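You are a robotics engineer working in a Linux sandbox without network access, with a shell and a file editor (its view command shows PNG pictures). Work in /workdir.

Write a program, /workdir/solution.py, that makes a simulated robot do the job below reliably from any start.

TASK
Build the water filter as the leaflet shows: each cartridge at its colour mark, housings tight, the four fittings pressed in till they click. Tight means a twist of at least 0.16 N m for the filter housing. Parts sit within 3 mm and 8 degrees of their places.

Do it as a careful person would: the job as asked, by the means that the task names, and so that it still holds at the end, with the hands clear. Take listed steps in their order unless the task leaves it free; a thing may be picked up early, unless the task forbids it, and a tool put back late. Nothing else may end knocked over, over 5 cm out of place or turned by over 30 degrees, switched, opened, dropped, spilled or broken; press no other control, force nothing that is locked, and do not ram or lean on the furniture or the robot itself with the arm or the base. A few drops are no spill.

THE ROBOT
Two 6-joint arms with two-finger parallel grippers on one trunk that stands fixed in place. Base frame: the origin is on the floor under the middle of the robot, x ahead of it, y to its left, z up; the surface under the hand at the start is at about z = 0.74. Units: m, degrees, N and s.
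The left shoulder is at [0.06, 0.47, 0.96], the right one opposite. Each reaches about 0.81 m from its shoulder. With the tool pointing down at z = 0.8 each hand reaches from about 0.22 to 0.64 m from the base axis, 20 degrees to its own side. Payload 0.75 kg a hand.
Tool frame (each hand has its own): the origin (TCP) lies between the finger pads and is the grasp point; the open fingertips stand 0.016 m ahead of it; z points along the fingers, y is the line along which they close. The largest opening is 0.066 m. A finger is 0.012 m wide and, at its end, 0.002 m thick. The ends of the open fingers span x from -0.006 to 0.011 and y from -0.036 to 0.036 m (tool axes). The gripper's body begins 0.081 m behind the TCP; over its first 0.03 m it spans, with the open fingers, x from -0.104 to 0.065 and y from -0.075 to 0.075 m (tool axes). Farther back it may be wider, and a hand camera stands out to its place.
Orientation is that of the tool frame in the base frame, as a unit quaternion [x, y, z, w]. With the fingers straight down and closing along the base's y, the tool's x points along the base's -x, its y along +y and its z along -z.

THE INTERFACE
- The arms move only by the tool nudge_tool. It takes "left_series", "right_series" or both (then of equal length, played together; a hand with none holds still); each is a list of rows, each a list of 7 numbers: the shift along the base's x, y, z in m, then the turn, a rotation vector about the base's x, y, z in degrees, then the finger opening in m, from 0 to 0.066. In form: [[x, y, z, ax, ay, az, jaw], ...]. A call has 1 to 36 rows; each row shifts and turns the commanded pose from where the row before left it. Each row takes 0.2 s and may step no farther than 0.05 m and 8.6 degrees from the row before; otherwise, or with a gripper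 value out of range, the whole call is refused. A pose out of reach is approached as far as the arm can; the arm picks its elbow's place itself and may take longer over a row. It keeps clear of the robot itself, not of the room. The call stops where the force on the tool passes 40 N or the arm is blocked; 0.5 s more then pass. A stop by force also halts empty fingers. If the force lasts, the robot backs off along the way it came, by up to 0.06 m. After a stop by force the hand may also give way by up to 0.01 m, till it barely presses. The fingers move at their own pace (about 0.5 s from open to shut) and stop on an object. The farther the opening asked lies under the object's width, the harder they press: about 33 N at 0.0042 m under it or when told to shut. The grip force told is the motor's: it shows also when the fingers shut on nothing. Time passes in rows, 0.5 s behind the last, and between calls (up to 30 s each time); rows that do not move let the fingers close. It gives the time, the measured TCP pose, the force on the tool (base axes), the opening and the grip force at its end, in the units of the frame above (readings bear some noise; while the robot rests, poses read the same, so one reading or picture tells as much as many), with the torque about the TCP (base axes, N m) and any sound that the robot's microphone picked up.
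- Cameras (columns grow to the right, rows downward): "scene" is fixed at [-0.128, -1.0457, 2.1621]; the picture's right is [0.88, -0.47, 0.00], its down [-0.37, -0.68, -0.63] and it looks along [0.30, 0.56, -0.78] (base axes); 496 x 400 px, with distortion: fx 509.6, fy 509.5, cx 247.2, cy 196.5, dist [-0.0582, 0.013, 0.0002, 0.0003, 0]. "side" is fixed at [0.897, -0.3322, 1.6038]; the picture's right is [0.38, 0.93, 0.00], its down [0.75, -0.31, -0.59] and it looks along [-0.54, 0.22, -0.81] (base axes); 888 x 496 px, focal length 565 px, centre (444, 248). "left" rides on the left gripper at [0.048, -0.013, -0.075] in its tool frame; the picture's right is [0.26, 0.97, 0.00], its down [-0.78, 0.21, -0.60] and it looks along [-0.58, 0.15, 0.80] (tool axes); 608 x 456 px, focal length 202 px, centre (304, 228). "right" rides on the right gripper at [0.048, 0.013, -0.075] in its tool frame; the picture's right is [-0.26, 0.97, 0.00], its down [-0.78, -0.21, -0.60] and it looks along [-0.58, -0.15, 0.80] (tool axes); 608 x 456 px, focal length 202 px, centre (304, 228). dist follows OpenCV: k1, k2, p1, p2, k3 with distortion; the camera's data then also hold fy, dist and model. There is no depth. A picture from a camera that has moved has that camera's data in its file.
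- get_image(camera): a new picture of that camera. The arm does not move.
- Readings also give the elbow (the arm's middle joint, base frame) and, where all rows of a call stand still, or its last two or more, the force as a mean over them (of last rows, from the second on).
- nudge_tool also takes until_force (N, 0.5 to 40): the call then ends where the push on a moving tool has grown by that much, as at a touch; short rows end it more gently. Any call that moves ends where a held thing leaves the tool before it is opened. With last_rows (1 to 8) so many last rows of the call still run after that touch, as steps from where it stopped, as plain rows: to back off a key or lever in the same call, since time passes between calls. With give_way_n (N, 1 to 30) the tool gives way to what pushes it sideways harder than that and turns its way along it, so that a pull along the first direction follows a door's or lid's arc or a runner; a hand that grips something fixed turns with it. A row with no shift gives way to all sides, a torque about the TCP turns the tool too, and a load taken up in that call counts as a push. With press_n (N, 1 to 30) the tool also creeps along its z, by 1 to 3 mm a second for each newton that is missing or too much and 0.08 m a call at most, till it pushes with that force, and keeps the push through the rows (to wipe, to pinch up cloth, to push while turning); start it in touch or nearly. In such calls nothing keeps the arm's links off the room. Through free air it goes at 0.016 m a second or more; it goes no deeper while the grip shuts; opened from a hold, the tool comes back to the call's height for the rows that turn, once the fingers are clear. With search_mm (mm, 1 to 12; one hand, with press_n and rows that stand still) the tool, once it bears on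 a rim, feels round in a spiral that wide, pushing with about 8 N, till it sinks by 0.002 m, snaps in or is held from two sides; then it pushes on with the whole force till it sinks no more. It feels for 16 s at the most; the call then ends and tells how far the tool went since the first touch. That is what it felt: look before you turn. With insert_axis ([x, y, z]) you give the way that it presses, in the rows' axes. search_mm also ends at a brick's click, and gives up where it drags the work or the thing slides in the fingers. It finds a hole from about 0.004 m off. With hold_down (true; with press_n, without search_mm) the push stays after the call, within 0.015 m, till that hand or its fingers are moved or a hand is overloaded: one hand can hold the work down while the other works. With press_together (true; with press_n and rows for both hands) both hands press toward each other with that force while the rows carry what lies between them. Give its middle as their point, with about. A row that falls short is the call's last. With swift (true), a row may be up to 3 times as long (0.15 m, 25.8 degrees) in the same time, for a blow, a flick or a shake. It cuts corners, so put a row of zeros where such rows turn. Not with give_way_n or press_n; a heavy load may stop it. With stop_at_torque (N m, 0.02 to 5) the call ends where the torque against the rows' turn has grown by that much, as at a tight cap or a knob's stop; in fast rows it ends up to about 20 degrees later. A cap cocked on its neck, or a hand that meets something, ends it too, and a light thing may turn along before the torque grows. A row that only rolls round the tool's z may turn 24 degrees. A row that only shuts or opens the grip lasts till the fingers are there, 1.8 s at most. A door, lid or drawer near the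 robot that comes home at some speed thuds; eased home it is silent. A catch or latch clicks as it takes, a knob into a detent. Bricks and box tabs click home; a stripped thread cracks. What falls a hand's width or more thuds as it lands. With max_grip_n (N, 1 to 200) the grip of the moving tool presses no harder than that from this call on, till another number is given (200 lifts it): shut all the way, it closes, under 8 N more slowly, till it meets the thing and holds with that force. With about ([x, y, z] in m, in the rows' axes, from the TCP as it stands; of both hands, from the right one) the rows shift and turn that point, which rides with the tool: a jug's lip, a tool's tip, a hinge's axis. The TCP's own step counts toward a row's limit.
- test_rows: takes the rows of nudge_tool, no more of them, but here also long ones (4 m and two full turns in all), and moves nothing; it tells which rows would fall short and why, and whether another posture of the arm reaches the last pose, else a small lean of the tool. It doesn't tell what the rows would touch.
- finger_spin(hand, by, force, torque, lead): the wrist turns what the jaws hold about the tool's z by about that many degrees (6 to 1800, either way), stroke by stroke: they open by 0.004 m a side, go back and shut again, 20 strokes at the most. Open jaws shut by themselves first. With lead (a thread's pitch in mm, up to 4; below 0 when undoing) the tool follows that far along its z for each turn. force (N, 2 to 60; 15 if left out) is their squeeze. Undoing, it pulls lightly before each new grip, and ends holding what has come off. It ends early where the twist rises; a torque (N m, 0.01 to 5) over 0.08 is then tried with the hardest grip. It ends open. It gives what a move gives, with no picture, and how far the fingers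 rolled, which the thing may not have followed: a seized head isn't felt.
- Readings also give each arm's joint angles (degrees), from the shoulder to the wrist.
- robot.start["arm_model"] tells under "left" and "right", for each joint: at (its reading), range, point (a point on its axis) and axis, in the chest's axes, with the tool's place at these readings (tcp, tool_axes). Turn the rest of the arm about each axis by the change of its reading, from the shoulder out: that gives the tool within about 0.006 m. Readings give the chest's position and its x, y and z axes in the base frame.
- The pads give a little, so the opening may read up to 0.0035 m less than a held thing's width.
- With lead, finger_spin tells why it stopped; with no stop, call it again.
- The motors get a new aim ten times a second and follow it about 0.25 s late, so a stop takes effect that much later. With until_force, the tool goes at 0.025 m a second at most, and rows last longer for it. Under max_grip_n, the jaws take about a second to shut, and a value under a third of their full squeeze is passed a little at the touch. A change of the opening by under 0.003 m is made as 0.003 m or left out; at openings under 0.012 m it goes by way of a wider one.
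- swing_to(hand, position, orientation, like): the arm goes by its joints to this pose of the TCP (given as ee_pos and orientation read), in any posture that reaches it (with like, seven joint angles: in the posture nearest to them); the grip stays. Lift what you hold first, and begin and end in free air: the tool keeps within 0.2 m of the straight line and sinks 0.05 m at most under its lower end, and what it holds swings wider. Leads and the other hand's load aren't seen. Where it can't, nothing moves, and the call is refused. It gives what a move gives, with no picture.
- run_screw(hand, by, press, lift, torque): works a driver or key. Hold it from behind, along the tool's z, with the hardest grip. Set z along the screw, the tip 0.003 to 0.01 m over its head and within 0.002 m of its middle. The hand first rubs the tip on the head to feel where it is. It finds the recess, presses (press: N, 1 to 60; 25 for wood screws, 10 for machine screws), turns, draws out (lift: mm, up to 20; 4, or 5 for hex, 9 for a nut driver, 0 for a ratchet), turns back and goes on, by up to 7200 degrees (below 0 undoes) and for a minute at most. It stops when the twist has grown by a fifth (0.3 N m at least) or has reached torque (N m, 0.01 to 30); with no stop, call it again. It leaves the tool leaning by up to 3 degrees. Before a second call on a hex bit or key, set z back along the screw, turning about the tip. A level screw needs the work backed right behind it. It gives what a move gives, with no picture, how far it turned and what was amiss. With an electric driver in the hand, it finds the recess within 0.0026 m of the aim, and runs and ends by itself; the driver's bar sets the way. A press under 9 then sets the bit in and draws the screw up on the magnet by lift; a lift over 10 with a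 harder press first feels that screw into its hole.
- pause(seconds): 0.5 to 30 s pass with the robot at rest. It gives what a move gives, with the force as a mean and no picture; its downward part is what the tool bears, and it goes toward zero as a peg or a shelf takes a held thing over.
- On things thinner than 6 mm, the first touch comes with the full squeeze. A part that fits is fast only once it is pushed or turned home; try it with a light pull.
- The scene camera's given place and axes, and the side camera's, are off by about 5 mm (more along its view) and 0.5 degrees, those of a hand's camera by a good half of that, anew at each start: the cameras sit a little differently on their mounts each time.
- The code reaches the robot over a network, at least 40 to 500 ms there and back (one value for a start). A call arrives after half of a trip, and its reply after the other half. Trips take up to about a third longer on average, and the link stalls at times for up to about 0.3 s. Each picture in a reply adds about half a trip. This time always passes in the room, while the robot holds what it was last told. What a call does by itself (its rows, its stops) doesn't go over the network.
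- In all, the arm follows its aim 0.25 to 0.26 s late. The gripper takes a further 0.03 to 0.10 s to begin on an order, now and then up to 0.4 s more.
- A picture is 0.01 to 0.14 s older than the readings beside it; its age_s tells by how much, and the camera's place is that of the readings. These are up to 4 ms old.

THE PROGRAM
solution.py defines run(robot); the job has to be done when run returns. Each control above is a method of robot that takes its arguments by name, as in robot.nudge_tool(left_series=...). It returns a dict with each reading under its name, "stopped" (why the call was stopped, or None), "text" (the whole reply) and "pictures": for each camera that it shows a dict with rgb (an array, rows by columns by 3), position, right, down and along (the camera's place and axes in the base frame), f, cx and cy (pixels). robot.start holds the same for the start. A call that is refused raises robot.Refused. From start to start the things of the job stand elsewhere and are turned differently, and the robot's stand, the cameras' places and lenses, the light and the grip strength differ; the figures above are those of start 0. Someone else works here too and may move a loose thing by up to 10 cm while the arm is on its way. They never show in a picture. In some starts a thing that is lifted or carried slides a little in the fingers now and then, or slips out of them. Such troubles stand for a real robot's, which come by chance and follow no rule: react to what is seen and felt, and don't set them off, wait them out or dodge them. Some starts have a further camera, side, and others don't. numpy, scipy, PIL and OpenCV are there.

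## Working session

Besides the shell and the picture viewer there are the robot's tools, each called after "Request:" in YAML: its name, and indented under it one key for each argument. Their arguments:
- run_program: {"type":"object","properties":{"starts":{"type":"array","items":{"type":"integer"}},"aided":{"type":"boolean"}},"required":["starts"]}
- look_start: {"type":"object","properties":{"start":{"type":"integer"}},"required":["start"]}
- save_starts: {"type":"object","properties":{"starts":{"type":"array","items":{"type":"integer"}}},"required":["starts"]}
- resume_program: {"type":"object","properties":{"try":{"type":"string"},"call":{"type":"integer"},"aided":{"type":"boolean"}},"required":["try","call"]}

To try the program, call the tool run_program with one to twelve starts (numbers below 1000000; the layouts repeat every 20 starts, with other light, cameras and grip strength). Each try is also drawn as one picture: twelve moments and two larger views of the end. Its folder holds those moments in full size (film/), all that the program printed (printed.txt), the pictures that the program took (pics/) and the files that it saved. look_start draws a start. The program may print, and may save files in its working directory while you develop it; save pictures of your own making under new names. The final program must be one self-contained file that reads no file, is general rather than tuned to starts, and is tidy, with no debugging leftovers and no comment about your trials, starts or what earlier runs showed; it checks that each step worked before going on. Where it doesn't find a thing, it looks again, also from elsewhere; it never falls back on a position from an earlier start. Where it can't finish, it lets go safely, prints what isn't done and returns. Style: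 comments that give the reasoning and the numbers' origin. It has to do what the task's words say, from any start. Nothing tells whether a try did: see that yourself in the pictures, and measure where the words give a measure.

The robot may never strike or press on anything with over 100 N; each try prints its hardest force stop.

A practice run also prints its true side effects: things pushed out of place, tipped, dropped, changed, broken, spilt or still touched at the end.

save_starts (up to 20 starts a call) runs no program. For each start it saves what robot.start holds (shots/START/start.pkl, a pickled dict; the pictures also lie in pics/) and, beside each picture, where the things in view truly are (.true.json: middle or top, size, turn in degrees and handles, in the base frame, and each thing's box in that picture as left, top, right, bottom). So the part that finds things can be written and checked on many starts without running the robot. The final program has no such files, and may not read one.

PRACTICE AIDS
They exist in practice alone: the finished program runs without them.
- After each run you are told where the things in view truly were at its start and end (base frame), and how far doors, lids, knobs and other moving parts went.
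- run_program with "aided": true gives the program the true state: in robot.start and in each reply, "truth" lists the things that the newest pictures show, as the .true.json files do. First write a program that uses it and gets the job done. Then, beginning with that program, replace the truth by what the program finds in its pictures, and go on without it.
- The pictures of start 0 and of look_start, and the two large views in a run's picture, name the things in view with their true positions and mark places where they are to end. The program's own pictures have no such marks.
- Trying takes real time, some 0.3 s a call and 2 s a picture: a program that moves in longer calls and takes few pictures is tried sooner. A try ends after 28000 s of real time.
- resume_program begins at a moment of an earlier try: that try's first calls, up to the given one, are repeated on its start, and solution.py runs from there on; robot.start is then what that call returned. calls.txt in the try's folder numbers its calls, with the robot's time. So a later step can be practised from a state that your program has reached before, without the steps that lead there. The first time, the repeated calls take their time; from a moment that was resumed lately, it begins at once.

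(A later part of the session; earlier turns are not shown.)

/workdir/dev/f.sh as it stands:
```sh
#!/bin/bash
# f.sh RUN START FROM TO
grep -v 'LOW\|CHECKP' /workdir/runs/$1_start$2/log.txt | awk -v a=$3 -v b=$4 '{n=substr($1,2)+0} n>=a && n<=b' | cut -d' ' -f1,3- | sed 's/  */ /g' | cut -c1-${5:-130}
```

```bash
cd /workdir && dev/f.sh 032 68 50 125 170; echo; dev/f.sh 032 77 50 165 170
```

```text
#50 inhand 0.47/0.56 at [191.5 27.3 72.2] moved [0.3 0.1 -0.7] T-B[1.0 0.2 0.8] t3/2 w3.7
#52 inhand 0.47/0.55 at [184.1 28.1 64.8] moved [-0.1 -0.1 0.2] T-B[0.5 0.4 1.4] t19/18 w3.7
#56 push 0 err [0.2 0.4 -1.3 0.1 0.1 0.3] T-B[0.4 -0.0 1.7] t19/18 Fz2.0 tip 12.8
#57 push 2.5 err [-0.5 -0.1 -3.7 0.2 -0.1 -0.1] T-B[-0.0 -0.3 2.2] t18/18 Fz1.4 tip 6.4
#58 push 2 err [-0.4 -0.7 2.6 -0.3 -0.2 -0.2] T-B[0.7 0.5 2.1] t1/0 Fz6.3 tip 3.5
#59 let go
#60 TAMP q0.41 [3.1 3.7 5.8 23.1 5.3 -129.7] T-B[-1.9 -3.2 -5.0] t0/19
#63 tamped True T-B[-1.9 -3.2 -5.0] t0/19
#63 check q0.41 [3.1 3.7 5.8 23.1 5.3 -129.7] T-B[-1.9 -3.2 -5.0] t0/19 slip [0.1 0.0 0.0]
#63 DONE sea0 in 82
#63 STEP sea1 [-0.2 -88.4 14.1] tilt 0 wall 684
#63 route seal 3.5 left row 4 
#65 confirm True 0.67 moved [0.5 -0.1 0.1] T-B[0.1 0.1 -0.2] t0/0
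#68 hold w3.7 lean 30 T-B[-0.1 1.2 0.8] t1/0
#70 inhand 0.59/0.66 at [0.9 -87.7 36.8] moved [0.5 1.2 1.0] T-B[-0.4 0.1 -0.8] t1/4 w3.7
#70 route seal 1.5 left row 10 
#73 inhand 0.51/0.57 at [191.1 117.2 71.5] moved [0.5 0.3 -0.7] T-B[0.4 -0.7 0.5] t2/2 w3.7
#75 inhand 0.48/0.55 at [187.4 118.2 68.2] moved [-0.0 0.0 0.0] T-B[0.8 0.4 1.0] t18/18 w3.7
#76 push 0 err [-0.8 0.4 -1.4 0.1 -0.0 0.1] T-B[0.8 0.4 0.8] t18/18 Fz1.5 tip 11.7
#77 push 2.5 err [-1.4 1.6 -3.1 0.2 0.4 0.1] T-B[0.2 0.4 1.4] t17/18 Fz1.6 tip 6.0
#78 push 2 err [-0.4 -0.8 3.3 0.2 -0.5 -0.1] T-B[1.0 -0.3 1.3] t3/1 Fz5.3 tip 3.3
#79 let go
#80 TAMP q1.02 [0.6 0.4 13.2 18.2 19.0 -169.8] T-B[1.2 -0.3 3.6] t13/18
#86 tamped False T-B[1.2 -0.3 2.6] t12/18
#90 hunted seal q0.75 [190.2 114.1 49.4] T-B[0.3 0.5 1.6] t12/9
#90 TROUBLE the seal does not sit right
#90 recover
#92 STEP sea1 [190.2 114.1 49.4] tilt 9 wall 906
#92 route seal 7.3 left row 5 
#94 confirm True 0.59 moved [-0.6 -0.1 -0.1] T-B[0.9 0.5 1.7] t12/10
#96 hold w6.8 lean 24 T-B[-0.0 1.5 1.7] t11/10
#97 let go
#97 TROUBLE the seal does not come with the hand
#97 recover
#99 STEP sea1 [190.5 113.1 49.3] tilt 10 wall 980
#103 hunted seal q0.79 [189.6 113.9 49.3] T-B[0.8 0.6 1.7] t10/10
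#103 route seal 6.5 left row 5 
#105 confirm True 0.63 moved [-0.2 -0.0 -0.2] T-B[1.1 0.6 1.9] t10/10
#105 GONE plug T-B[0.2 -0.2 -0.0] t0/0
#109 hunted plug q1.07 [60.2 202.4 12.0] T-B[0.2 0.1 0.0] t0/0
#109 route seal 6.3 left row 5 
#111 confirm True 0.64 moved [0.0 0.5 -0.3] T-B[1.1 0.2 2.1] t10/10
#113 hold w6.5 lean 27 T-B[-0.4 0.7 1.1] t10/10
#114 let go
#114 TROUBLE the seal does not come with the hand
#114 recover
#116 STEP sea1 [189.9 113.9 48.9] tilt 10 wall 1100

#50 hold w3.4 lean 45 T-B[-1.4 -1.1 0.6] t1/0
#52 inhand 0.68/0.69 at [0.2 88.3 38.2] moved [-1.2 -0.9 0.9] T-B[-0.6 0.1 -0.2] t1/2 w3.4
#52 route seal 1.6 left row 3 
#54 inhand 0.62/0.65 at [191.1 25.9 74.1] moved [-0.6 0.2 -0.2] T-B[-0.6 0.6 -0.1] t0/0 w3.4
#57 inhand 0.65/0.66 at [188.0 23.8 67.9] moved [-0.5 -0.4 0.4] T-B[-0.3 -0.1 0.3] t18/18 w3.4
#58 push 0 err [-0.8 0.6 -0.3 -0.1 -0.1 -0.2] T-B[0.0 0.5 0.7] t18/18 Fz2.3 tip 13.2
#59 push 2.5 err [-0.3 0.8 -2.9 0.2 0.2 -0.2] T-B[-0.1 -0.8 2.4] t14/18 Fz3.4 tip 6.7
#60 push 2 err [0.5 -0.5 3.1 -0.3 -0.2 0.1] T-B[-0.3 0.4 0.4] t1/0 Fz2.4 tip 3.3
#61 let go
#62 check q0.69 [0.1 0.4 -0.0 0.0 0.0 -0.1] T-B[0.1 -0.5 0.6] t0/0 slip [0.0 -0.1 0.0]
#62 DONE sea0 in 46
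#62 STEP sea1 [0.2 -1.5 14.0] tilt 0 wall 609
#62 route seal 3.5 left row 3 
#64 confirm True 0.74 moved [1.2 1.3 0.3] T-B[-1.0 -0.2 -0.3] t0/1
#67 hold w4.0 lean 46 T-B[-1.8 0.4 3.7] t10/1
#69 hold w4.0 lean 45 T-B[-0.8 0.7 -1.3] t10/8
#69 inhand 0.33/0.60 at [0.6 -0.5 42.4] moved [-0.5 -0.8 4.9] T-B[-0.8 0.7 -1.3] t10/8 w4.0
#69 route seal 3.1 left row 11 
#71 inhand 0.60/0.63 at [190.2 116.9 71.3] moved [0.2 0.5 -0.4] T-B[-0.8 0.7 0.7] t2/0 w4.0
#73 inhand 0.62/0.65 at [189.1 112.0 67.8] moved [-0.8 -0.3 -0.3] T-B[-0.7 -0.2 0.4] t17/18 w4.0
#74 push 0 err [-0.5 -0.5 0.3 -0.1 0.1 0.1] T-B[-0.7 -0.3 1.2] t17/18 Fz1.5 tip 11.5
#75 push 2.5 err [0.1 -1.0 -1.2 -0.4 0.1 -0.2] T-B[-0.8 0.5 1.5] t16/18 Fz-0.5 tip 6.0
#76 push 2 err [-0.0 -1.4 5.2 -0.2 -0.1 -0.1] T-B[-0.6 0.5 1.4] t2/0 Fz3.4 tip 3.0
#77 let go
#78 check q0.60 [-0.2 -1.2 -0.0 0.0 0.1 -2.0] T-B[1.5 -0.6 0.6] t0/0 slip [0.0 -0.4 -0.0]
#78 DONE sea1 in 36
#78 STEP sea2 [0.0 -88.0 14.0] tilt 0 wall 748
#78 route seal 3.8 left row 2 
#80 confirm True 0.78 moved [0.9 0.6 0.2] T-B[-0.5 -1.1 -0.2] t0/0
#82 hold w4.1 lean 45 T-B[-2.5 0.0 0.8] t2/0
#84 inhand 0.67/0.70 at [-1.2 -86.7 36.9] moved [-2.1 1.2 2.1] T-B[-0.2 -0.6 -0.8] t2/4 w4.0
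#84 route seal 2.1 left row 2 
#87 inhand 0.61/0.63 at [188.1 -62.5 68.8] moved [-0.2 -0.7 -1.0] T-B[-0.8 1.0 1.2] t2/2 w4.0
#89 inhand 0.59/0.60 at [193.3 -57.3 70.4] moved [-0.3 0.6 0.0] T-B[0.3 1.0 0.8] t18/18 w4.0
#91 push 0 err [-0.8 -0.3 -0.7 -0.0 0.3 -0.2] T-B[0.2 0.6 1.3] t19/18 Fz1.4 tip 11.9
#92 push 2.5 err [1.0 2.4 -0.4 0.3 0.2 0.2] T-B[0.4 0.3 0.8] t18/18 Fz-0.2 tip 8.3
#93 push 2 err [0.7 -0.9 4.2 -0.1 0.1 0.0] T-B[-0.5 -0.4 1.6] t0/0 Fz1.6 tip 3.5
#94 let go
#95 TAMP q0.90 [0.5 -0.1 15.5 9.8 15.3 -47.5] T-B[-0.1 0.5 1.3] t18/18
#98 tamped False T-B[-0.1 0.5 0.3] t19/18
#102 hunted seal q0.77 [190.8 -60.1 51.1] T-B[-0.4 -0.4 -0.1] t19/20
#102 TROUBLE the seal does not sit right
#102 recover
#104 STEP sea2 [190.8 -60.1 51.1] tilt 20 wall 988
#104 route seal 7.7 left row 0 
#106 confirm True 0.63 moved [-0.3 -0.4 -0.1] T-B[-0.1 0.1 -0.0] t19/20
#111 hold w3.4 lean 44 T-B[-0.2 0.8 1.0] t17/20
#113 inhand 0.57/0.61 at [188.5 -62.5 76.0] moved [-0.2 0.4 -0.6] T-B[-1.1 1.9 1.2] t15/19 w2.9
#113 route seal 1.4 left row 1 
#116 inhand 0.58/0.61 at [186.6 -59.2 66.5] moved [-0.1 0.1 0.9] T-B[-2.1 -0.1 -0.5] t4/2 w2.7
#119 inhand 0.55/0.58 at [188.8 -54.8 65.9] moved [-0.1 0.1 -0.0] T-B[-1.6 0.2 -0.7] t19/18 w2.7
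#120 push 0 err [0.3 -0.3 1.1 0.0 -0.1 -0.0] T-B[-2.3 0.7 0.3] t17/18 Fz3.6 tip 16.2
#121 push 2.5 err [0.2 1.2 0.0 0.2 -0.3 0.1] T-B[-1.7 2.0 4.2] t9/18 Fz6.0 tip 11.1
#123 push 2 err [0.8 -1.6 4.3 -0.1 -0.3 -0.1] T-B[-2.2 0.2 3.4] t9/0 Fz4.4 tip 6.5
#124 let go
#129 hunted seal q0.67 [187.7 -60.0 52.8] T-B[-1.3 -0.5 -0.8] t30/31
#129 TROUBLE the seal does not sit right
#129 recover
#131 STEP sea2 [187.7 -60.0 52.8] tilt 31 wall 1264
#131 route seal 6.2 left row 0 
#134 confirm True 0.68 moved [-0.7 -0.6 -0.6] T-B[-0.5 0.2 -0.2] t30/31
#139 hold w2.9 lean 34 T-B[0.3 1.4 -1.2] t25/31
#141 inhand 0.49/0.58 at [182.8 -62.5 76.0] moved [0.1 -0.7 -1.9] T-B[-0.9 1.1 0.5] t24/28 w2.7
#141 route seal 1.5 left row 1 
#144 hold w2.7 lean 56 T-B[-0.2 0.0 0.8] t5/7
#144 inhand 0.47/0.63 at [181.1 -56.4 65.2] moved [-1.1 1.0 -1.6] T-B[-0.2 0.0 0.8] t5/7 w2.7
#147 inhand 0.63/0.65 at [185.3 -55.1 67.8] moved [0.2 -0.1 0.3] T-B[0.1 0.4 0.4] t19/19 w2.5
#148 push 0 err [0.0 -0.4 0.8 0.0 -0.3 -0.1] T-B[-0.6 1.1 1.6] t17/18 Fz2.8 tip 18.2
#149 push 2.5 err [-0.6 0.6 -1.4 0.2 0.1 0.1] T-B[0.8 1.9 4.8] t8/18 Fz5.9 tip 11.8
#150 push 2 err [-5.5 -7.1 -0.3 -0.1 -0.1 -0.9] T-B[-0.6 0.2 4.0] t8/0 Fz2.9 tip 3.6
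#151 let go
#152 TAMP q0.23 [-1.9 -2.4 0.0 -0.0 -0.0 2.8] T-B[-3.4 -5.0 16.6] t37/0
#156 tamped True T-B[-11.4 -6.0 15.6] t36/0
#156 check q0.23 [-1.9 -2.4 0.0 -0.0 -0.0 2.8] T-B[-11.4 -6.0 15.6] t36/0 slip [-4.0 2.5 -1.3]
#156 DONE sea2 in 221
#156 STEP bla3 [32.0 481.6 8.0] tilt 90 wall 1535
#156 route black 2.0 left row 8 
#159 confirm True 0.92 moved [0.2 -0.8 -0.1] T-B[0.2 0.8 -0.9] t90/90
#162 hold w35.3 lean 30 T-B[0.7 0.8 0.1] t90/90
#164 inhand 0.80/0.81 at [36.8 439.2 37.5] moved [0.6 -0.2 0.8] T-B[0.3 0.4 -0.3] t90/90 w35.3
#164 route black 0.9 left row 21 
```

```bash
cd /workdir && dev/f.sh 032 61 130 280 170; grep -h -A1 TAMP runs/03[012]*/log.txt | grep -v '^--' | cut -d' ' -f3- | paste - - | cut -c1-200
```

```text
#142 hunted spout q0.79 [190.6 -338.9 70.8] T-B[-0.2 -1.5 0.2] t4/4 y-90/-89
#142 stock ora1.18 plu1.22 plu1.02 plu0.91 hou1.00 hou0.91 hou0.14 bla1.12 sea1.01 sea0.96 sea0.79 whi1.28 han1.01 elb1.07 met0.32 spo0.79 ['whi', 'bla', 'ora']
#142 STEP sea0 [0.6 -84.5 16.2] tilt 2 wall 1033
#142 route seal 2.7 left row 9 
#144 confirm True 0.73 moved [-0.5 -3.2 -0.2] T-B[0.3 -0.7 -2.1] t0/2
#147 hold w3.0 lean 2 T-B[0.6 -0.2 -2.1] t0/2
#149 inhand 0.64/0.71 at [-0.1 -87.7 36.9] moved [0.7 -0.0 -0.3] T-B[-0.4 -0.8 -1.9] t0/2 w3.0
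#149 route seal 1.1 left row 8 
#151 TROUBLE the left arm stopped: stopped in row 5 (left hand): the held thing left the tool; the commanded pose is now the measured one
#151 recover
#153 let go
#154 STEP sea0 [103.8 -43.2 80.2] tilt 3 wall 1114
#158 hunted seal q1.11 [46.7 -68.4 15.8] T-B[0.8 -0.0 1.2] t28/27
#158 route seal 2.5 left row 4 
#160 confirm True 0.82 moved [0.8 0.1 0.3] T-B[-0.0 -0.1 0.9] t28/27
#165 hold w3.2 lean 11 T-B[0.4 2.4 1.9] t29/27
#167 inhand 0.60/0.65 at [48.0 -69.3 39.2] moved [0.0 1.1 0.9] T-B[0.8 1.0 1.2] t29/27 w3.2
#167 route seal 1.5 left row 5 
#169 inhand 0.60/0.62 at [190.4 28.5 69.8] moved [1.2 0.7 0.5] T-B[0.1 -0.2 0.3] t2/3 w3.0
#171 inhand 0.59/0.60 at [192.6 26.6 67.9] moved [-0.1 0.2 -0.4] T-B[0.6 -0.9 1.3] t18/18 w3.0
#175 push 0 err [-1.5 -0.0 -0.5 0.1 0.3 -0.1] T-B[0.6 -0.7 1.1] t19/18 Fz1.4 tip 13.2
#176 push 2.5 err [-0.8 -0.0 -2.8 0.1 -0.0 0.0] T-B[0.7 -0.4 1.2] t18/18 Fz-1.9 tip 7.0
#177 push 2 err [0.0 0.0 2.5 -0.1 0.0 -0.2] T-B[0.2 -0.5 0.2] t4/0 Fz3.5 tip 2.8
#178 let go
#179 TAMP q0.75 [-0.3 0.3 14.0 3.7 8.5 -46.4] T-B[0.0 -0.6 0.7] t14/9
#182 tamped False T-B[1.0 -0.6 0.7] t19/9
#186 hunted seal q0.82 [190.2 27.9 49.9] T-B[0.2 -0.4 0.1] t19/19
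#186 TROUBLE the seal does not sit right
#186 recover
#188 STEP sea0 [190.2 27.9 49.9] tilt 19 wall 1354
#188 route seal 4.6 left row 4 
#190 confirm True 0.52 moved [-0.4 0.2 -0.4] T-B[0.6 -0.6 0.6] t19/18
#192 hold w3.6 lean 29 T-B[0.8 0.1 0.6] t18/18
#194 inhand 0.62/0.66 at [189.4 27.9 74.4] moved [0.6 0.5 0.3] T-B[1.0 -1.0 0.8] t18/15 w3.4
#194 route seal 1.4 left row 10 
#196 inhand 0.62/0.64 at [187.3 28.7 69.8] moved [-0.4 0.1 0.1] T-B[0.1 -1.1 0.2] t3/1 w3.4
#198 inhand 0.63/0.66 at [194.0 28.1 67.8] moved [0.1 -0.2 0.0] T-B[0.2 -1.4 0.4] t18/17 w3.4
#199 push 0 err [1.7 -0.2 0.9 -0.0 -0.2 -0.1] T-B[0.5 -1.8 0.5] t19/18 Fz0.6 tip 14.1
#200 push 2.5 err [0.6 0.3 -0.3 0.3 -0.2 -0.0] T-B[0.4 -1.0 0.7] t19/18 Fz0.5 tip 8.9
#201 push 2 err [0.8 0.5 4.4 -0.2 -0.2 0.1] T-B[0.4 -1.3 1.1] t3/0 Fz3.7 tip 4.4
#202 let go
#207 hunted seal q0.66 [186.9 30.8 52.8] T-B[0.5 -0.3 0.2] t26/25
#207 TROUBLE the seal does not sit right
#207 recover
#209 STEP sea0 [186.9 30.8 52.8] tilt 25 wall 1526
#209 route seal 3.0 left row 4 
#211 confirm True 0.57 moved [-0.8 0.4 -0.3] T-B[1.3 -0.7 0.5] t26/25
#214 hold w3.2 lean 30 T-B[1.7 -0.5 0.5] t23/25
#216 inhand 0.59/0.63 at [183.7 32.7 76.0] moved [1.1 0.8 0.3] T-B[0.4 -1.6 0.3] t24/21 w3.0
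#216 route seal 1.5 left row 10 
#219 inhand 0.59/0.61 at [190.4 28.1 71.9] moved [1.6 -0.1 -0.0] T-B[1.0 0.3 0.1] t4/2 w3.0
#221 inhand 0.55/0.58 at [186.0 31.0 66.9] moved [-0.4 -0.3 -0.5] T-B[1.1 0.5 0.4] t18/19 w3.0
#222 push 0 err [-0.2 -0.7 2.6 -0.2 -0.2 -0.1] T-B[0.1 0.6 1.9] t14/18 Fz3.4 tip 15.3
#223 push 2.5 err [-0.7 0.9 0.3 0.2 -0.1 -0.0] T-B[-0.6 1.1 5.0] t7/18 Fz4.7 tip 9.0
#224 push 2 err [-0.7 -1.1 -1.0 -0.1 -0.1 -0.0] T-B[0.7 0.2 3.7] t9/0 Fz2.3 tip -1.6
#225 let go
#226 TAMP q0.76 [0.7 5.2 -0.0 0.0 -0.0 0.0] T-B[-0.7 -6.1 16.6] t37/0
#231 tamped False T-B[1.3 -6.1 15.6] t36/0
#235 hunted seal q0.81 [190.4 26.9 52.5] T-B[0.1 0.7 -1.5] t36/36
#235 TROUBLE the seal does not sit right
#235 recover
#237 STEP sea0 [190.4 26.9 52.5] tilt 36 wall 1790
#237 route seal 3.2 left row 2 
#239 confirm True 0.58 moved [-0.0 0.4 -0.9] T-B[0.1 0.2 -0.6] t36/36
#242 hold w3.0 lean 35 T-B[1.9 1.5 0.4] t34/36
#244 inhand 0.53/0.58 at [187.1 29.1 76.7] moved [0.9 1.8 0.9] T-B[0.5 -0.4 -0.1] t34/32 w3.0
#244 route seal 1.3 left row 2 
#247 inhand 0.56/0.60 at [184.5 32.1 69.1] moved [1.5 -0.0 -0.6] T-B[-0.1 -0.6 -0.1] t2/1 w3.0
#249 inhand 0.53/0.55 at [181.9 35.2 67.7] moved [-0.1 -0.2 -0.2] T-B[0.1 0.2 0.5] t17/19 w3.0
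#250 push 0 err [-0.1 0.5 0.3 -0.2 0.1 0.3] T-B[0.4 -0.6 0.2] t17/18 Fz1.1 tip 14.5
#251 push 2.5 err [-1.2 0.3 -1.1 0.3 -0.0 -0.2] T-B[0.6 0.1 1.4] t14/18 Fz2.3 tip 9.1
#252 push 2 err [-0.9 0.5 1.8 -0.2 -0.1 0.5] T-B[1.1 -0.8 -1.0] t3/0 Fz4.5 tip 2.5
#253 let go
#254 TAMP q0.34 [-1.2 -0.3 -0.0 0.0 0.0 -1.4] T-B[1.7 0.9 0.6] t0/0
#257 tamped True T-B[1.7 -0.1 0.6] t0/0
#257 check q0.34 [-1.2 -0.3 -0.0 0.0 0.0 -1.4] T-B[1.7 -0.1 0.6] t0/0 slip [-5.8 3.9 1.1]
#257 DONE sea0 in 268
#257 STEP sea1 [0.1 89.0 14.6] tilt 0 wall 1978
#257 route seal 3.0 left row 6 
#259 confirm True 0.59 moved [0.2 -0.8 -0.1] T-B[0.1 -0.6 -0.5] t0/0
#262 hold w3.2 lean 15 T-B[0.8 -0.0 -0.5] t1/0
#264 inhand 0.58/0.61 at [1.9 88.3 38.2] moved [0.1 0.6 -0.3] T-B[0.5 0.3 -0.2] t0/1 w3.2
#264 route seal 1.2 left row 9 
#266 inhand 0.61/0.63 at [180.7 120.9 70.0] moved [-0.2 0.2 -1.5] T-B[0.7 -0.1 0.0] t3/3 w3.2
#268 inhand 0.63/0.64 at [181.2 115.5 69.2] moved [-0.2 -0.4 0.5] T-B[0.2 -0.8 -0.0] t18/17 w3.2
#269 push 0 err [-0.3 -0.1 0.0 -0.0 0.2 -0.2] T-B[0.0 -0.2 0.4] t18/18 Fz1.6 tip 13.3
#270 push 2.5 err [0.8 0.1 0.7 0.3 0.1 -0.2] T-B[0.1 -1.6 0.8] t15/18 Fz0.5 tip 10.0
#271 push 2 err [0.2 -0.7 1.6 0.5 0.2 0.2] T-B[-0.4 0.1 -1.7] t4/1 Fz1.1 tip 1.5
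#272 let go
#273 TAMP q0.33 [-0.5 0.0 -0.0 0.0 0.0 -0.0] T-B[0.2 -0.6 0.6] t0/0
#276 tamped True T-B[0.2 -0.6 0.6] t0/0
#276 check q0.33 [-0.5 0.0 -0.0 0.0 0.0 -0.0] T-B[0.2 -0.6 0.6] t0/0 slip [-5.6 4.1 0.9]
#276 DONE sea1 in 44
#276 STEP sea2 [1.1 1.8 14.0] tilt 0 wall 2143
#276 route seal 3.5 left row 5 
#278 confirm True 0.70 moved [-0.8 -2.0 -0.0] T-B[0.2 -0.2 0.0] t0/0
#280 hold w2.7 lean 30 T-B[-0.0 0.0 0.0] t0/0
  TAMP q0.51 [-0.7 -0.4 14.1 6.8 7.2 -86.0] T-B[0.6 0.0 1.6] t10/9	  tamped T-B[0.6 0.0 0.6] t10/9
  TAMP q0.20 [-0.4 0.4 -0.0 -0.0 0.0 0.0] T-B[0.8 0.1 0.6] t0/0	  tamped T-B[0.8 0.1 0.6] t0/0
  TAMP q0.64 [-0.7 -0.5 9.0 0.4 6.6 -42.3] T-B[0.2 -0.6 2.6] t8/6	  tamped T-B[0.2 -0.6 -8.4] t0/6
  TAMP q0.29 [-0.2 0.2 0.6 1.5 3.0 -47.8] T-B[0.4 -1.2 0.0] t0/3	  tamped T-B[0.4 -0.2 0.0] t0/3
  TAMP q0.72 [-0.5 -0.3 16.0 27.4 5.5 -155.0] T-B[-1.0 0.7 0.8] t24/20	  tamped T-B[-0.0 -0.3 -0.2] t24/20
  TAMP q0.74 [-0.7 -1.0 14.7 33.1 0.6 -137.1] T-B[-0.4 0.7 2.3] t27/26	  tamped T-B[-1.4 0.7 2.3] t29/26
  TAMP q0.65 [0.5 -0.0 15.6 25.4 4.6 -135.0] T-B[-1.1 0.3 0.2] t20/20	  tamped T-B[-1.1 0.3 0.2] t22/20
  TAMP q0.74 [0.7 -1.2 13.8 33.9 9.1 -174.4] T-B[-1.5 2.0 3.1] t24/23	  tamped T-B[-1.5 1.0 3.1] t26/23
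  TAMP q0.76 [-0.2 0.2 16.0 26.5 6.0 -149.2] T-B[-0.1 0.8 0.9] t21/20	  tamped T-B[-0.1 -0.2 0.9] t22/20
  TAMP q0.72 [1.6 -0.2 16.0 9.1 18.7 -51.1] T-B[-0.2 -1.9 0.9] t26/20	  tamped T-B[-0.2 -1.9 0.9] t27/20
  TAMP q0.77 [1.5 0.6 14.2 0.1 25.3 -85.9] T-B[-0.1 -1.7 2.7] t24/23	  tamped T-B[-0.1 -1.7 2.7] t25/23
  TAMP q0.53 [1.2 0.4 15.3 -0.6 17.7 42.3] T-B[-2.6 -2.0 1.5] t16/17	  tamped T-B[-2.6 -2.0 0.5] t16/17
  TAMP q0.48 [4.2 3.1 0.0 -0.0 0.1 1.2] T-B[-5.6 6.3 16.6] t37/0	  tamped T-B[-5.6 5.3 15.6] t36/0
  TAMP q0.51 [0.6 -2.6 13.7 28.6 -0.0 -93.5] T-B[-2.0 -0.1 2.3] t28/25	  tamped T-B[-2.0 -0.1 2.3] t30/25
  TAMP q0.29 [-1.1 -3.0 -0.0 0.0 0.0 -0.0] T-B[1.6 1.9 0.6] t0/0	  tamped 4 T-B[2.6 2.9 0.6] t0/0
  TAMP q0.09 [0.4 -4.2 14.0 -10.9 4.1 137.8] T-B[1.2 3.7 -13.3] t0/9	LATE
  TAMP q0.19 [-0.2 -0.2 -0.0 0.0 0.0 0.0] T-B[-0.9 -0.6 0.6] t0/0	  tamped 4 T-B[0.1 -0.6 0.6] t0/0
  TAMP q0.21 [-0.5 -0.1 -0.0 0.0 0.1 -0.0] T-B[-0.0 -1.6 0.6] t0/0	  tamped 4 T-B[-0.0 -1.6 0.6] t0/0
  TAMP q0.80 [-0.4 1.0 14.0 10.1 4.9 -127.9] T-B[-0.4 -1.8 1.7] t17/9	  tamped 4 T-B[0.6 -1.8 0.7] t16/9
  TAMP q0.87 [-0.1 0.7 14.0 10.3 4.6 -131.8] T-B[0.1 -1.6 0.6] t16/9	  tamped 10 T-B[0.1 -0.6 0.6] t16/9
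  TAMP q0.72 [-0.3 -0.6 15.0 7.0 13.9 -42.0] T-B[-3.4 -0.1 1.8] t15/15	  tamped 4 T-B[-3.4 -0.1 0.8] t15/15
  TAMP q0.41 [3.7 2.5 7.4 27.9 1.2 -131.1] T-B[-2.5 -3.3 -6.5] t0/22	  tamped 4 T-B[-2.5 -3.3 -6.5] t0/22
  TAMP q0.16 [0.4 -1.0 -0.7 0.2 2.9 90.9] T-B[-0.6 -0.5 1.3] t0/3	  tamped 10 T-B[-0.6 -0.5 1.3] t0/3
  TAMP q0.41 [-3.0 -0.9 12.2 -20.1 18.7 89.2] T-B[1.7 -1.3 -11.2] t0/25	  tamped 4 T-B[2.7 -1.3 -11.2] t0/25
  TAMP q0.27 [0.0 -0.2 -0.0 0.1 0.0 -0.0] T-B[-0.7 -1.4 0.6] t0/0	  tamped 4 T-B[-0.7 -1.4 0.6] t0/0
  TAMP q0.76 [0.4 0.3 13.3 12.0 2.3 43.9] T-B[-0.6 0.1 2.3] t13/12	  tamped 4 T-B[0.4 1.1 -12.7] t0/12
  TAMP q0.26 [-2.9 2.3 10.1 17.3 26.6 -85.5] T-B[3.3 -0.7 -9.0] t0/29	  tamped 4 T-B[3.3 -0.7 -9.0] t0/29
  TAMP q0.76 [-0.3 -0.9 12.4 -6.6 9.5 -43.9] T-B[0.5 -0.3 1.2] t12/11	  tamped 4 T-B[0.5 -0.3 -11.8] t0/11
  TAMP q0.75 [-0.3 0.3 14.0 3.7 8.5 -46.4] T-B[0.0 -0.6 0.7] t14/9	  tamped False T-B[1.0 -0.6 0.7] t19/9
  TAMP q0.76 [0.7 5.2 -0.0 0.0 -0.0 0.0] T-B[-0.7 -6.1 16.6] t37/0	  tamped False T-B[1.3 -6.1 15.6] t36/0
  TAMP q0.34 [-1.2 -0.3 -0.0 0.0 0.0 -1.4] T-B[1.7 0.9 0.6] t0/0	  tamped True T-B[1.7 -0.1 0.6] t0/0
  TAMP q0.33 [-0.5 0.0 -0.0 0.0 0.0 -0.0] T-B[0.2 -0.6 0.6] t0/0	  tamped True T-B[0.2 -0.6 0.6] t0/0
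  TAMP q0.34 [-0.1 -0.4 -0.0 -0.0 0.0 -0.0] T-B[0.9 -0.7 0.6] t0/0	  tamped True T-B[0.9 0.3 0.6] t0/0
  TAMP q0.39 [-0.6 -1.1 -0.0 -0.0 0.0 0.0] T-B[0.8 0.0 0.6] t0/0	  tamped True T-B[0.8 0.0 0.6] t0/0
  TAMP q1.01 [-0.5 -0.3 14.0 -10.0 5.1 126.6] T-B[1.3 1.3 0.7] t13/9	  tamped False T-B[1.3 0.3 -1.3] t12/9
  TAMP q0.37 [-0.3 1.9 -0.1 4.2 3.2 43.6] T-B[0.2 0.1 0.7] t0/5	  tamped True T-B[0.2 -0.9 0.7] t0/5
  TAMP q1.13 [0.3 -0.8 11.7 -11.8 7.2 133.5] T-B[0.4 -0.7 0.9] t11/11	  tamped True T-B[0.4 -0.7 -11.1] t0/11
  TAMP q0.41 [3.1 3.7 5.8 23.1 5.3 -129.7] T-B[-1.9 -3.2 -5.0] t0/19	  tamped True T-B[-1.9 -3.2 -5.0] t0/19
  TAMP q1.02 [0.6 0.4 13.2 18.2 19.0 -169.8] T-B[1.2 -0.3 3.6] t13/18	  tamped False T-B[1.2 -0.3 2.6] t12/18
  TAMP q0.35 [0.0 0.5 -0.0 -0.0 0.0 0.0] T-B[0.4 -0.6 0.6] t0/0	  tamped True T-B[0.4 -0.6 0.6] t0/0
  TAMP q0.21 [-0.0 1.1 -0.0 0.0 0.0 0.0] T-B[0.6 -0.2 0.6] t0/0	  tamped True T-B[0.6 -0.2 0.6] t0/0
  TAMP q0.29 [-1.7 -1.4 3.6 -9.4 8.5 -1.6] T-B[1.8 -0.3 -2.9] t0/13	  tamped True T-B[1.8 -0.3 -2.9] t0/13
  TAMP q0.08 [-0.1 2.5 5.2 -21.8 -8.4 135.5] T-B[2.1 -1.9 -4.4] t0/18	  tamped True T-B[2.1 -0.9 -4.4] t0/18
  TAMP q0.34 [-1.1 -0.5 -0.0 -0.0 0.0 -1.6] T-B[1.0 1.1 0.6] t0/0	  tamped True T-B[1.0 2.1 0.6] t0/0
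  TAMP q0.90 [0.5 -0.1 15.5 9.8 15.3 -47.5] T-B[-0.1 0.5 1.3] t18/18	  tamped False T-B[-0.1 0.5 0.3] t19/18
  TAMP q0.23 [-1.9 -2.4 0.0 -0.0 -0.0 2.8] T-B[-3.4 -5.0 16.6] t37/0	  tamped True T-B[-11.4 -6.0 15.6] t36/0
  TAMP q0.29 [-0.0 0.4 -0.9 -2.2 2.5 -2.3] T-B[0.1 -0.6 1.5] t0/3	  tamped True T-B[0.1 -0.6 1.5] t0/3
  TAMP q0.12 [-0.2 -0.7 -0.0 0.0 0.0 -1.5] T-B[0.9 -0.3 0.6] t0/0	  tamped False T-B[0.9 -0.3 0.6] t0/0
  TAMP q0.05 [-1.7 1.0 -0.5 2.0 5.8 87.6] T-B[1.5 -0.3 1.1] t0/6	  tamped True T-B[2.5 -0.3 1.1] t0/6
```

```bash
cd /workdir; grep -h 'push 2 err' runs/03[12]*/log.txt | cut -d' ' -f5- | awk '{print}' | cut -c1-120 | head -90
```

```text
push 2 err [-0.4 0.6 2.2 -0.0 0.0 0.2] T-B[0.7 0.1 0.5] t3/0 Fz1.8 tip 2.5
push 2 err [-0.3 -0.8 2.4 -0.4 -0.2 0.1] T-B[1.2 -1.6 0.4] t2/0 Fz5.2 tip 1.8
push 2 err [-0.5 0.6 3.4 0.0 -0.1 0.2] T-B[0.7 -0.7 1.3] t3/0 Fz2.9 tip 2.4
push 2 err [-0.0 0.0 2.3 0.2 0.2 -0.2] T-B[-0.2 -0.6 -0.4] t6/0 Fz1.9 tip 2.7
push 2 err [-0.2 -0.9 2.4 -0.2 0.1 -0.1] T-B[0.0 -0.9 -0.7] t2/0 Fz1.8 tip 2.6
push 2 err [-1.0 -0.6 2.2 -0.3 0.0 -0.1] T-B[-0.5 -0.4 0.4] t5/0 Fz1.9 tip 2.8
push 2 err [0.7 -1.3 3.7 -0.3 -0.3 -0.2] T-B[-0.3 -1.1 3.1] t10/0 Fz4.5 tip 4.2
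push 2 err [0.3 1.3 -1.7 0.1 -0.1 -0.0] T-B[0.7 -1.9 5.4] t12/0 Fz2.2 tip -4.8
push 2 err [-1.3 -1.2 2.7 0.1 -0.1 -0.2] T-B[-3.1 0.6 -3.9] t15/0 Fz4.5 tip 2.5
push 2 err [0.4 0.5 2.5 0.1 -0.0 -0.1] T-B[-0.3 -0.8 -1.8] t4/0 Fz0.9 tip 3.3
push 2 err [0.0 -1.5 2.4 -0.1 -0.1 -0.2] T-B[-0.7 0.4 1.3] t1/0 Fz1.2 tip 3.4
push 2 err [-0.4 0.6 3.2 0.2 -0.1 -0.1] T-B[0.6 0.5 0.4] t2/0 Fz3.1 tip 2.6
push 2 err [0.2 -0.7 3.4 0.1 -0.4 0.2] T-B[0.1 0.4 1.3] t2/0 Fz3.0 tip 3.4
push 2 err [-0.4 -0.6 3.3 -0.1 -0.4 -0.0] T-B[0.6 -0.8 -0.4] t4/0 Fz5.8 tip 3.5
push 2 err [0.2 -0.1 3.4 0.0 -0.2 0.0] T-B[1.2 0.8 -0.7] t4/0 Fz1.0 tip 3.6
push 2 err [0.2 0.6 2.5 -0.1 -0.2 0.3] T-B[-0.3 -1.1 -2.7] t8/0 Fz5.8 tip 3.3
push 2 err [-0.1 -1.0 2.3 0.2 -0.3 -0.1] T-B[-0.6 0.3 -2.5] t5/0 Fz0.6 tip 2.8
push 2 err [-0.3 0.8 3.1 -0.2 0.2 0.8] T-B[-0.7 -0.7 -1.3] t7/0 Fz7.4 tip 3.0
push 2 err [0.5 0.4 5.0 -0.1 -0.1 -0.1] T-B[0.9 -0.6 -3.3] t6/0 Fz1.9 tip 6.4
push 2 err [1.0 0.5 2.2 -0.1 0.1 -0.1] T-B[0.4 0.0 0.5] t3/0 Fz0.8 tip 3.1
push 2 err [0.1 -0.6 1.8 -0.3 0.2 0.1] T-B[1.0 -0.2 0.8] t4/0 Fz1.7 tip 2.7
push 2 err [-0.1 -0.2 1.3 0.1 0.2 0.1] T-B[0.5 1.0 0.5] t2/0 Fz2.4 tip 2.1
push 2 err [-0.3 -0.2 2.4 0.0 0.1 0.1] T-B[0.0 0.7 1.3] t2/0 Fz2.0 tip 2.9
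push 2 err [0.5 0.1 2.3 -0.1 -0.1 0.1] T-B[-0.1 -0.6 -0.6] t5/0 Fz5.7 tip 2.8
push 2 err [0.8 0.9 4.0 -0.3 0.2 0.4] T-B[-1.1 -0.7 -1.1] t5/0 Fz7.4 tip 3.9
push 2 err [0.2 0.2 3.4 0.0 -0.0 0.4] T-B[1.3 -0.5 -1.7] t4/0 Fz2.9 tip 3.0
push 2 err [-0.0 -0.4 2.9 -0.1 -0.3 0.2] T-B[1.3 0.2 0.6] t1/0 Fz2.1 tip 3.0
push 2 err [0.4 -1.6 3.2 -0.2 -0.1 0.1] T-B[-0.1 0.5 -0.6] t2/0 Fz2.8 tip 3.4
push 2 err [1.2 0.6 3.3 0.2 -0.3 -0.1] T-B[-1.0 -0.5 -0.7] t3/0 Fz1.3 tip 2.7
push 2 err [0.5 1.0 2.8 -0.1 -0.0 -0.3] T-B[-1.1 -0.0 -0.1] t1/0 Fz0.8 tip 2.6
push 2 err [0.6 0.7 3.3 0.3 -0.4 -0.1] T-B[-0.4 -1.9 0.3] t3/0 Fz1.0 tip 2.8
push 2 err [0.2 -1.8 2.9 0.2 -0.6 -0.6] T-B[0.6 0.5 -2.2] t6/1 Fz1.4 tip 2.6
push 2 err [0.3 0.6 3.1 0.3 -0.1 -0.3] T-B[0.3 0.2 0.7] t3/0 Fz4.2 tip 3.0
push 2 err [0.0 0.0 2.5 -0.1 0.0 -0.2] T-B[0.2 -0.5 0.2] t4/0 Fz3.5 tip 2.8
push 2 err [0.8 0.5 4.4 -0.2 -0.2 0.1] T-B[0.4 -1.3 1.1] t3/0 Fz3.7 tip 4.4
push 2 err [-0.7 -1.1 -1.0 -0.1 -0.1 -0.0] T-B[0.7 0.2 3.7] t9/0 Fz2.3 tip -1.6
push 2 err [-0.9 0.5 1.8 -0.2 -0.1 0.5] T-B[1.1 -0.8 -1.0] t3/0 Fz4.5 tip 2.5
push 2 err [0.2 -0.7 1.6 0.5 0.2 0.2] T-B[-0.4 0.1 -1.7] t4/1 Fz1.1 tip 1.5
push 2 err [-0.4 1.2 1.4 0.1 0.2 -0.4] T-B[1.3 -0.5 -1.8] t5/0 Fz5.7 tip 2.5
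push 2 err [0.8 0.3 2.5 -0.2 -0.2 0.3] T-B[0.7 -0.3 -1.7] t7/0 Fz5.5 tip 2.8
push 2 err [-0.3 -0.8 2.7 -0.0 -0.3 -0.1] T-B[1.3 -0.5 -1.0] t5/0 Fz4.9 tip 2.5
push 2 err [0.1 0.5 3.3 0.2 0.2 0.1] T-B[1.0 0.8 1.5] t1/0 Fz2.2 tip 2.2
push 2 err [0.3 0.5 2.5 0.3 -0.2 0.2] T-B[0.1 -0.7 1.0] t1/0 Fz2.4 tip 2.5
push 2 err [-0.2 -0.3 3.3 0.0 -0.3 -0.1] T-B[1.8 -0.9 -1.6] t5/0 Fz-2.4 tip 2.5
push 2 err [-0.6 1.4 1.7 0.2 -0.1 0.1] T-B[0.8 -0.6 -3.0] t6/0 Fz5.0 tip 2.5
push 2 err [0.2 -0.6 2.4 0.1 0.1 0.2] T-B[0.2 0.5 0.4] t2/0 Fz2.8 tip 2.6
push 2 err [-0.2 -0.4 3.1 -0.3 -0.2 -0.1] T-B[1.2 -0.6 0.8] t3/0 Fz5.6 tip 2.8
push 2 err [0.3 1.3 2.5 -0.3 -0.6 0.4] T-B[-0.2 -0.7 -0.1] t1/1 Fz2.4 tip 2.0
push 2 err [-0.4 -0.7 2.6 -0.3 -0.2 -0.2] T-B[0.7 0.5 2.1] t1/0 Fz6.3 tip 3.5
push 2 err [-0.4 -0.8 3.3 0.2 -0.5 -0.1] T-B[1.0 -0.3 1.3] t3/1 Fz5.3 tip 3.3
push 2 err [0.1 0.8 2.2 0.3 0.2 -0.1] T-B[0.2 -1.0 -0.4] t4/0 Fz2.0 tip 2.5
push 2 err [0.2 -1.7 2.0 -0.0 -0.3 -0.5] T-B[-0.0 1.5 -0.2] t3/0 Fz2.7 tip 1.4
push 2 err [-0.5 0.8 2.5 0.3 -0.1 0.1] T-B[0.6 0.2 -1.6] t7/0 Fz5.2 tip 2.1
push 2 err [0.6 0.9 2.2 0.4 0.1 0.1] T-B[-0.2 -1.2 -0.7] t4/0 Fz2.1 tip 3.3
push 2 err [-0.2 -1.5 2.6 -0.2 -0.1 -0.2] T-B[0.4 -0.7 0.2] t2/0 Fz5.9 tip 2.1
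push 2 err [0.1 1.3 2.2 0.2 -0.3 -0.1] T-B[0.3 0.4 0.6] t3/0 Fz4.7 tip 2.4
push 2 err [-0.3 -0.7 2.6 -0.1 -0.3 -0.2] T-B[0.6 0.6 3.0] t3/0 Fz4.4 tip 3.0
push 2 err [0.0 -0.7 2.7 -0.0 -0.5 0.1] T-B[0.2 0.3 0.2] t4/0 Fz5.2 tip 2.7
push 2 err [-0.1 -0.7 4.1 -0.1 -0.3 -0.3] T-B[-0.3 1.2 -2.5] t6/0 Fz2.3 tip 3.7
push 2 err [0.3 -0.6 3.4 -0.2 -0.1 -0.0] T-B[0.1 0.4 0.2] t1/0 Fz3.5 tip 3.5
push 2 err [0.1 -1.2 3.3 -0.3 -0.3 0.2] T-B[1.1 0.1 1.4] t2/0 Fz5.8 tip 3.1
push 2 err [0.2 0.3 2.8 0.2 -0.0 0.0] T-B[-0.0 0.3 0.8] t1/0 Fz3.1 tip 2.7
push 2 err [0.1 -1.2 2.9 -0.3 -0.3 -0.3] T-B[0.2 1.2 -0.4] t3/0 Fz2.4 tip 4.3
push 2 err [-0.1 -1.5 2.8 -0.3 -0.0 0.1] T-B[0.3 1.5 2.8] t2/0 Fz3.0 tip 3.4
push 2 err [-0.2 0.3 2.1 0.0 -0.2 0.3] T-B[0.3 0.3 -0.4] t2/0 Fz2.1 tip 2.8
push 2 err [0.5 -0.5 3.1 -0.3 -0.2 0.1] T-B[-0.3 0.4 0.4] t1/0 Fz2.4 tip 3.3
push 2 err [-0.0 -1.4 5.2 -0.2 -0.1 -0.1] T-B[-0.6 0.5 1.4] t2/0 Fz3.4 tip 3.0
push 2 err [0.7 -0.9 4.2 -0.1 0.1 0.0] T-B[-0.5 -0.4 1.6] t0/0 Fz1.6 tip 3.5
push 2 err [0.8 -1.6 4.3 -0.1 -0.3 -0.1] T-B[-2.2 0.2 3.4] t9/0 Fz4.4 tip 6.5
push 2 err [-5.5 -7.1 -0.3 -0.1 -0.1 -0.9] T-B[-0.6 0.2 4.0] t8/0 Fz2.9 tip 3.6
push 2 err [0.3 0.8 2.2 0.2 0.2 -0.5] T-B[0.2 -0.8 -0.4] t3/0 Fz1.7 tip 3.0
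push 2 err [-0.1 -0.9 2.5 -0.3 0.1 -0.2] T-B[1.2 -0.2 1.1] t3/0 Fz1.9 tip 3.3
push 2 err [-0.2 0.4 3.7 -0.1 -0.3 0.1] T-B[1.6 0.6 -2.1] t8/0 Fz6.9 tip 2.7
```

```bash
cd /workdir && dev/f.sh 032 61 0 142 150; dev/f.sh 032 61 380 600 150 | grep -v 'sweep\|push\|inhand' | tail -30; ls runs/032_start61 | grep -v '^v_\|^ck'; grep -i 'seal' runs/032_start77/*.txt | tail -5 | cut -c1-300
```

```text
#73 hunted housing q0.14 [189.6 225.5 48.9] T-B[0.9 -1.0 0.1] t0/0 y-90/-20
#108 hunted meter q0.32 [241.6 -201.9 17.9] T-B[1.9 -2.6 0.1] t0/0 y-60/26
#142 hunted spout q0.79 [190.6 -338.9 70.8] T-B[-0.2 -1.5 0.2] t4/4 y-90/-89
#142 stock ora1.18 plu1.22 plu1.02 plu0.91 hou1.00 hou0.91 hou0.14 bla1.12 sea1.01 sea0.96 sea0.79 whi1.28 han1.01 elb1.07 met0.32 spo0.79 ['whi', 'bl
#142 STEP sea0 [0.6 -84.5 16.2] tilt 2 wall 1033
#142 route seal 2.7 left row 9 
#405 DONE plu8 in 90
#405 STEP hou9 [189.6 225.5 48.9] tilt 0 wall 2977
#405 route housin 1.5 left row 49 
#407 confirm True 0.48 moved [0.3 -0.2 0.1] T-B[0.6 -0.8 0.0] t0/0 y-90/-17
#409 hold w51.9 lean 15 T-B[2.1 -1.0 0.0] t0/0 y-90/-17
#411 route housin 0.4 left row 50 
#417 let go
#417 stroke left lean 5 z 62 angle 210
#453 let go
#455 DONE hou9 in 163
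#455 STEP hou10 [189.6 224.9 48.9] tilt 0 wall 3602
#455 route housin 1.1 left row 50 
#457 confirm False -0.10 moved [0.0 0.0 0.0] T-B[45.8 101.7 -22.9] t90/0 y-98/111
#494 TROUBLE the housing is not to be found
#494 recover
#496 STEP hou10 [188.9 223.7 48.9] tilt 0 wall 3786
#534 TROUBLE the housing is not to be found
#534 recover
#536 STEP hou10 [185.4 225.4 48.9] tilt 0 wall 3964
#541 hunted housing q0.79 [92.0 396.8 27.0] T-B[143.4 -70.2 -1.0] t90/91 y-98/142
#541 route housin 2.0 left row 45 
#543 confirm False -0.11 moved [0.0 0.0 0.0] T-B[143.4 -70.2 -1.0] t90/91 y-98/142
#546 hold w0.0 lean 16 T-B[142.9 -70.9 -1.0] t90/91 y-98/142
#547 let go
#547 TROUBLE the housing does not come with the hand
#547 recover
#549 STEP hou10 [92.5 397.4 27.0] tilt 91 wall 4019
#586 TROUBLE the housing is not to be found
#586 recover
#588 STEP hou10 [92.6 395.5 27.0] tilt 91 wall 4192
calls.txt
film
film.png
log.txt
pics
printed.txt
rec.pkl
solution.py
runs/032_start77/log.txt:#113 t311  route seal 1.4 left row 1  
runs/032_start77/log.txt:#129 t366   hunted seal q0.67 [187.7 -60.0 52.8] T-B[-1.3 -0.5 -0.8] t30/31
runs/032_start77/log.txt:#129 t366 TROUBLE the seal does not sit right
runs/032_start77/log.txt:#131 t371  route seal 6.2 left row 0  
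runs/032_start77/log.txt:#141 t395  route seal 1.5 left row 1  
```

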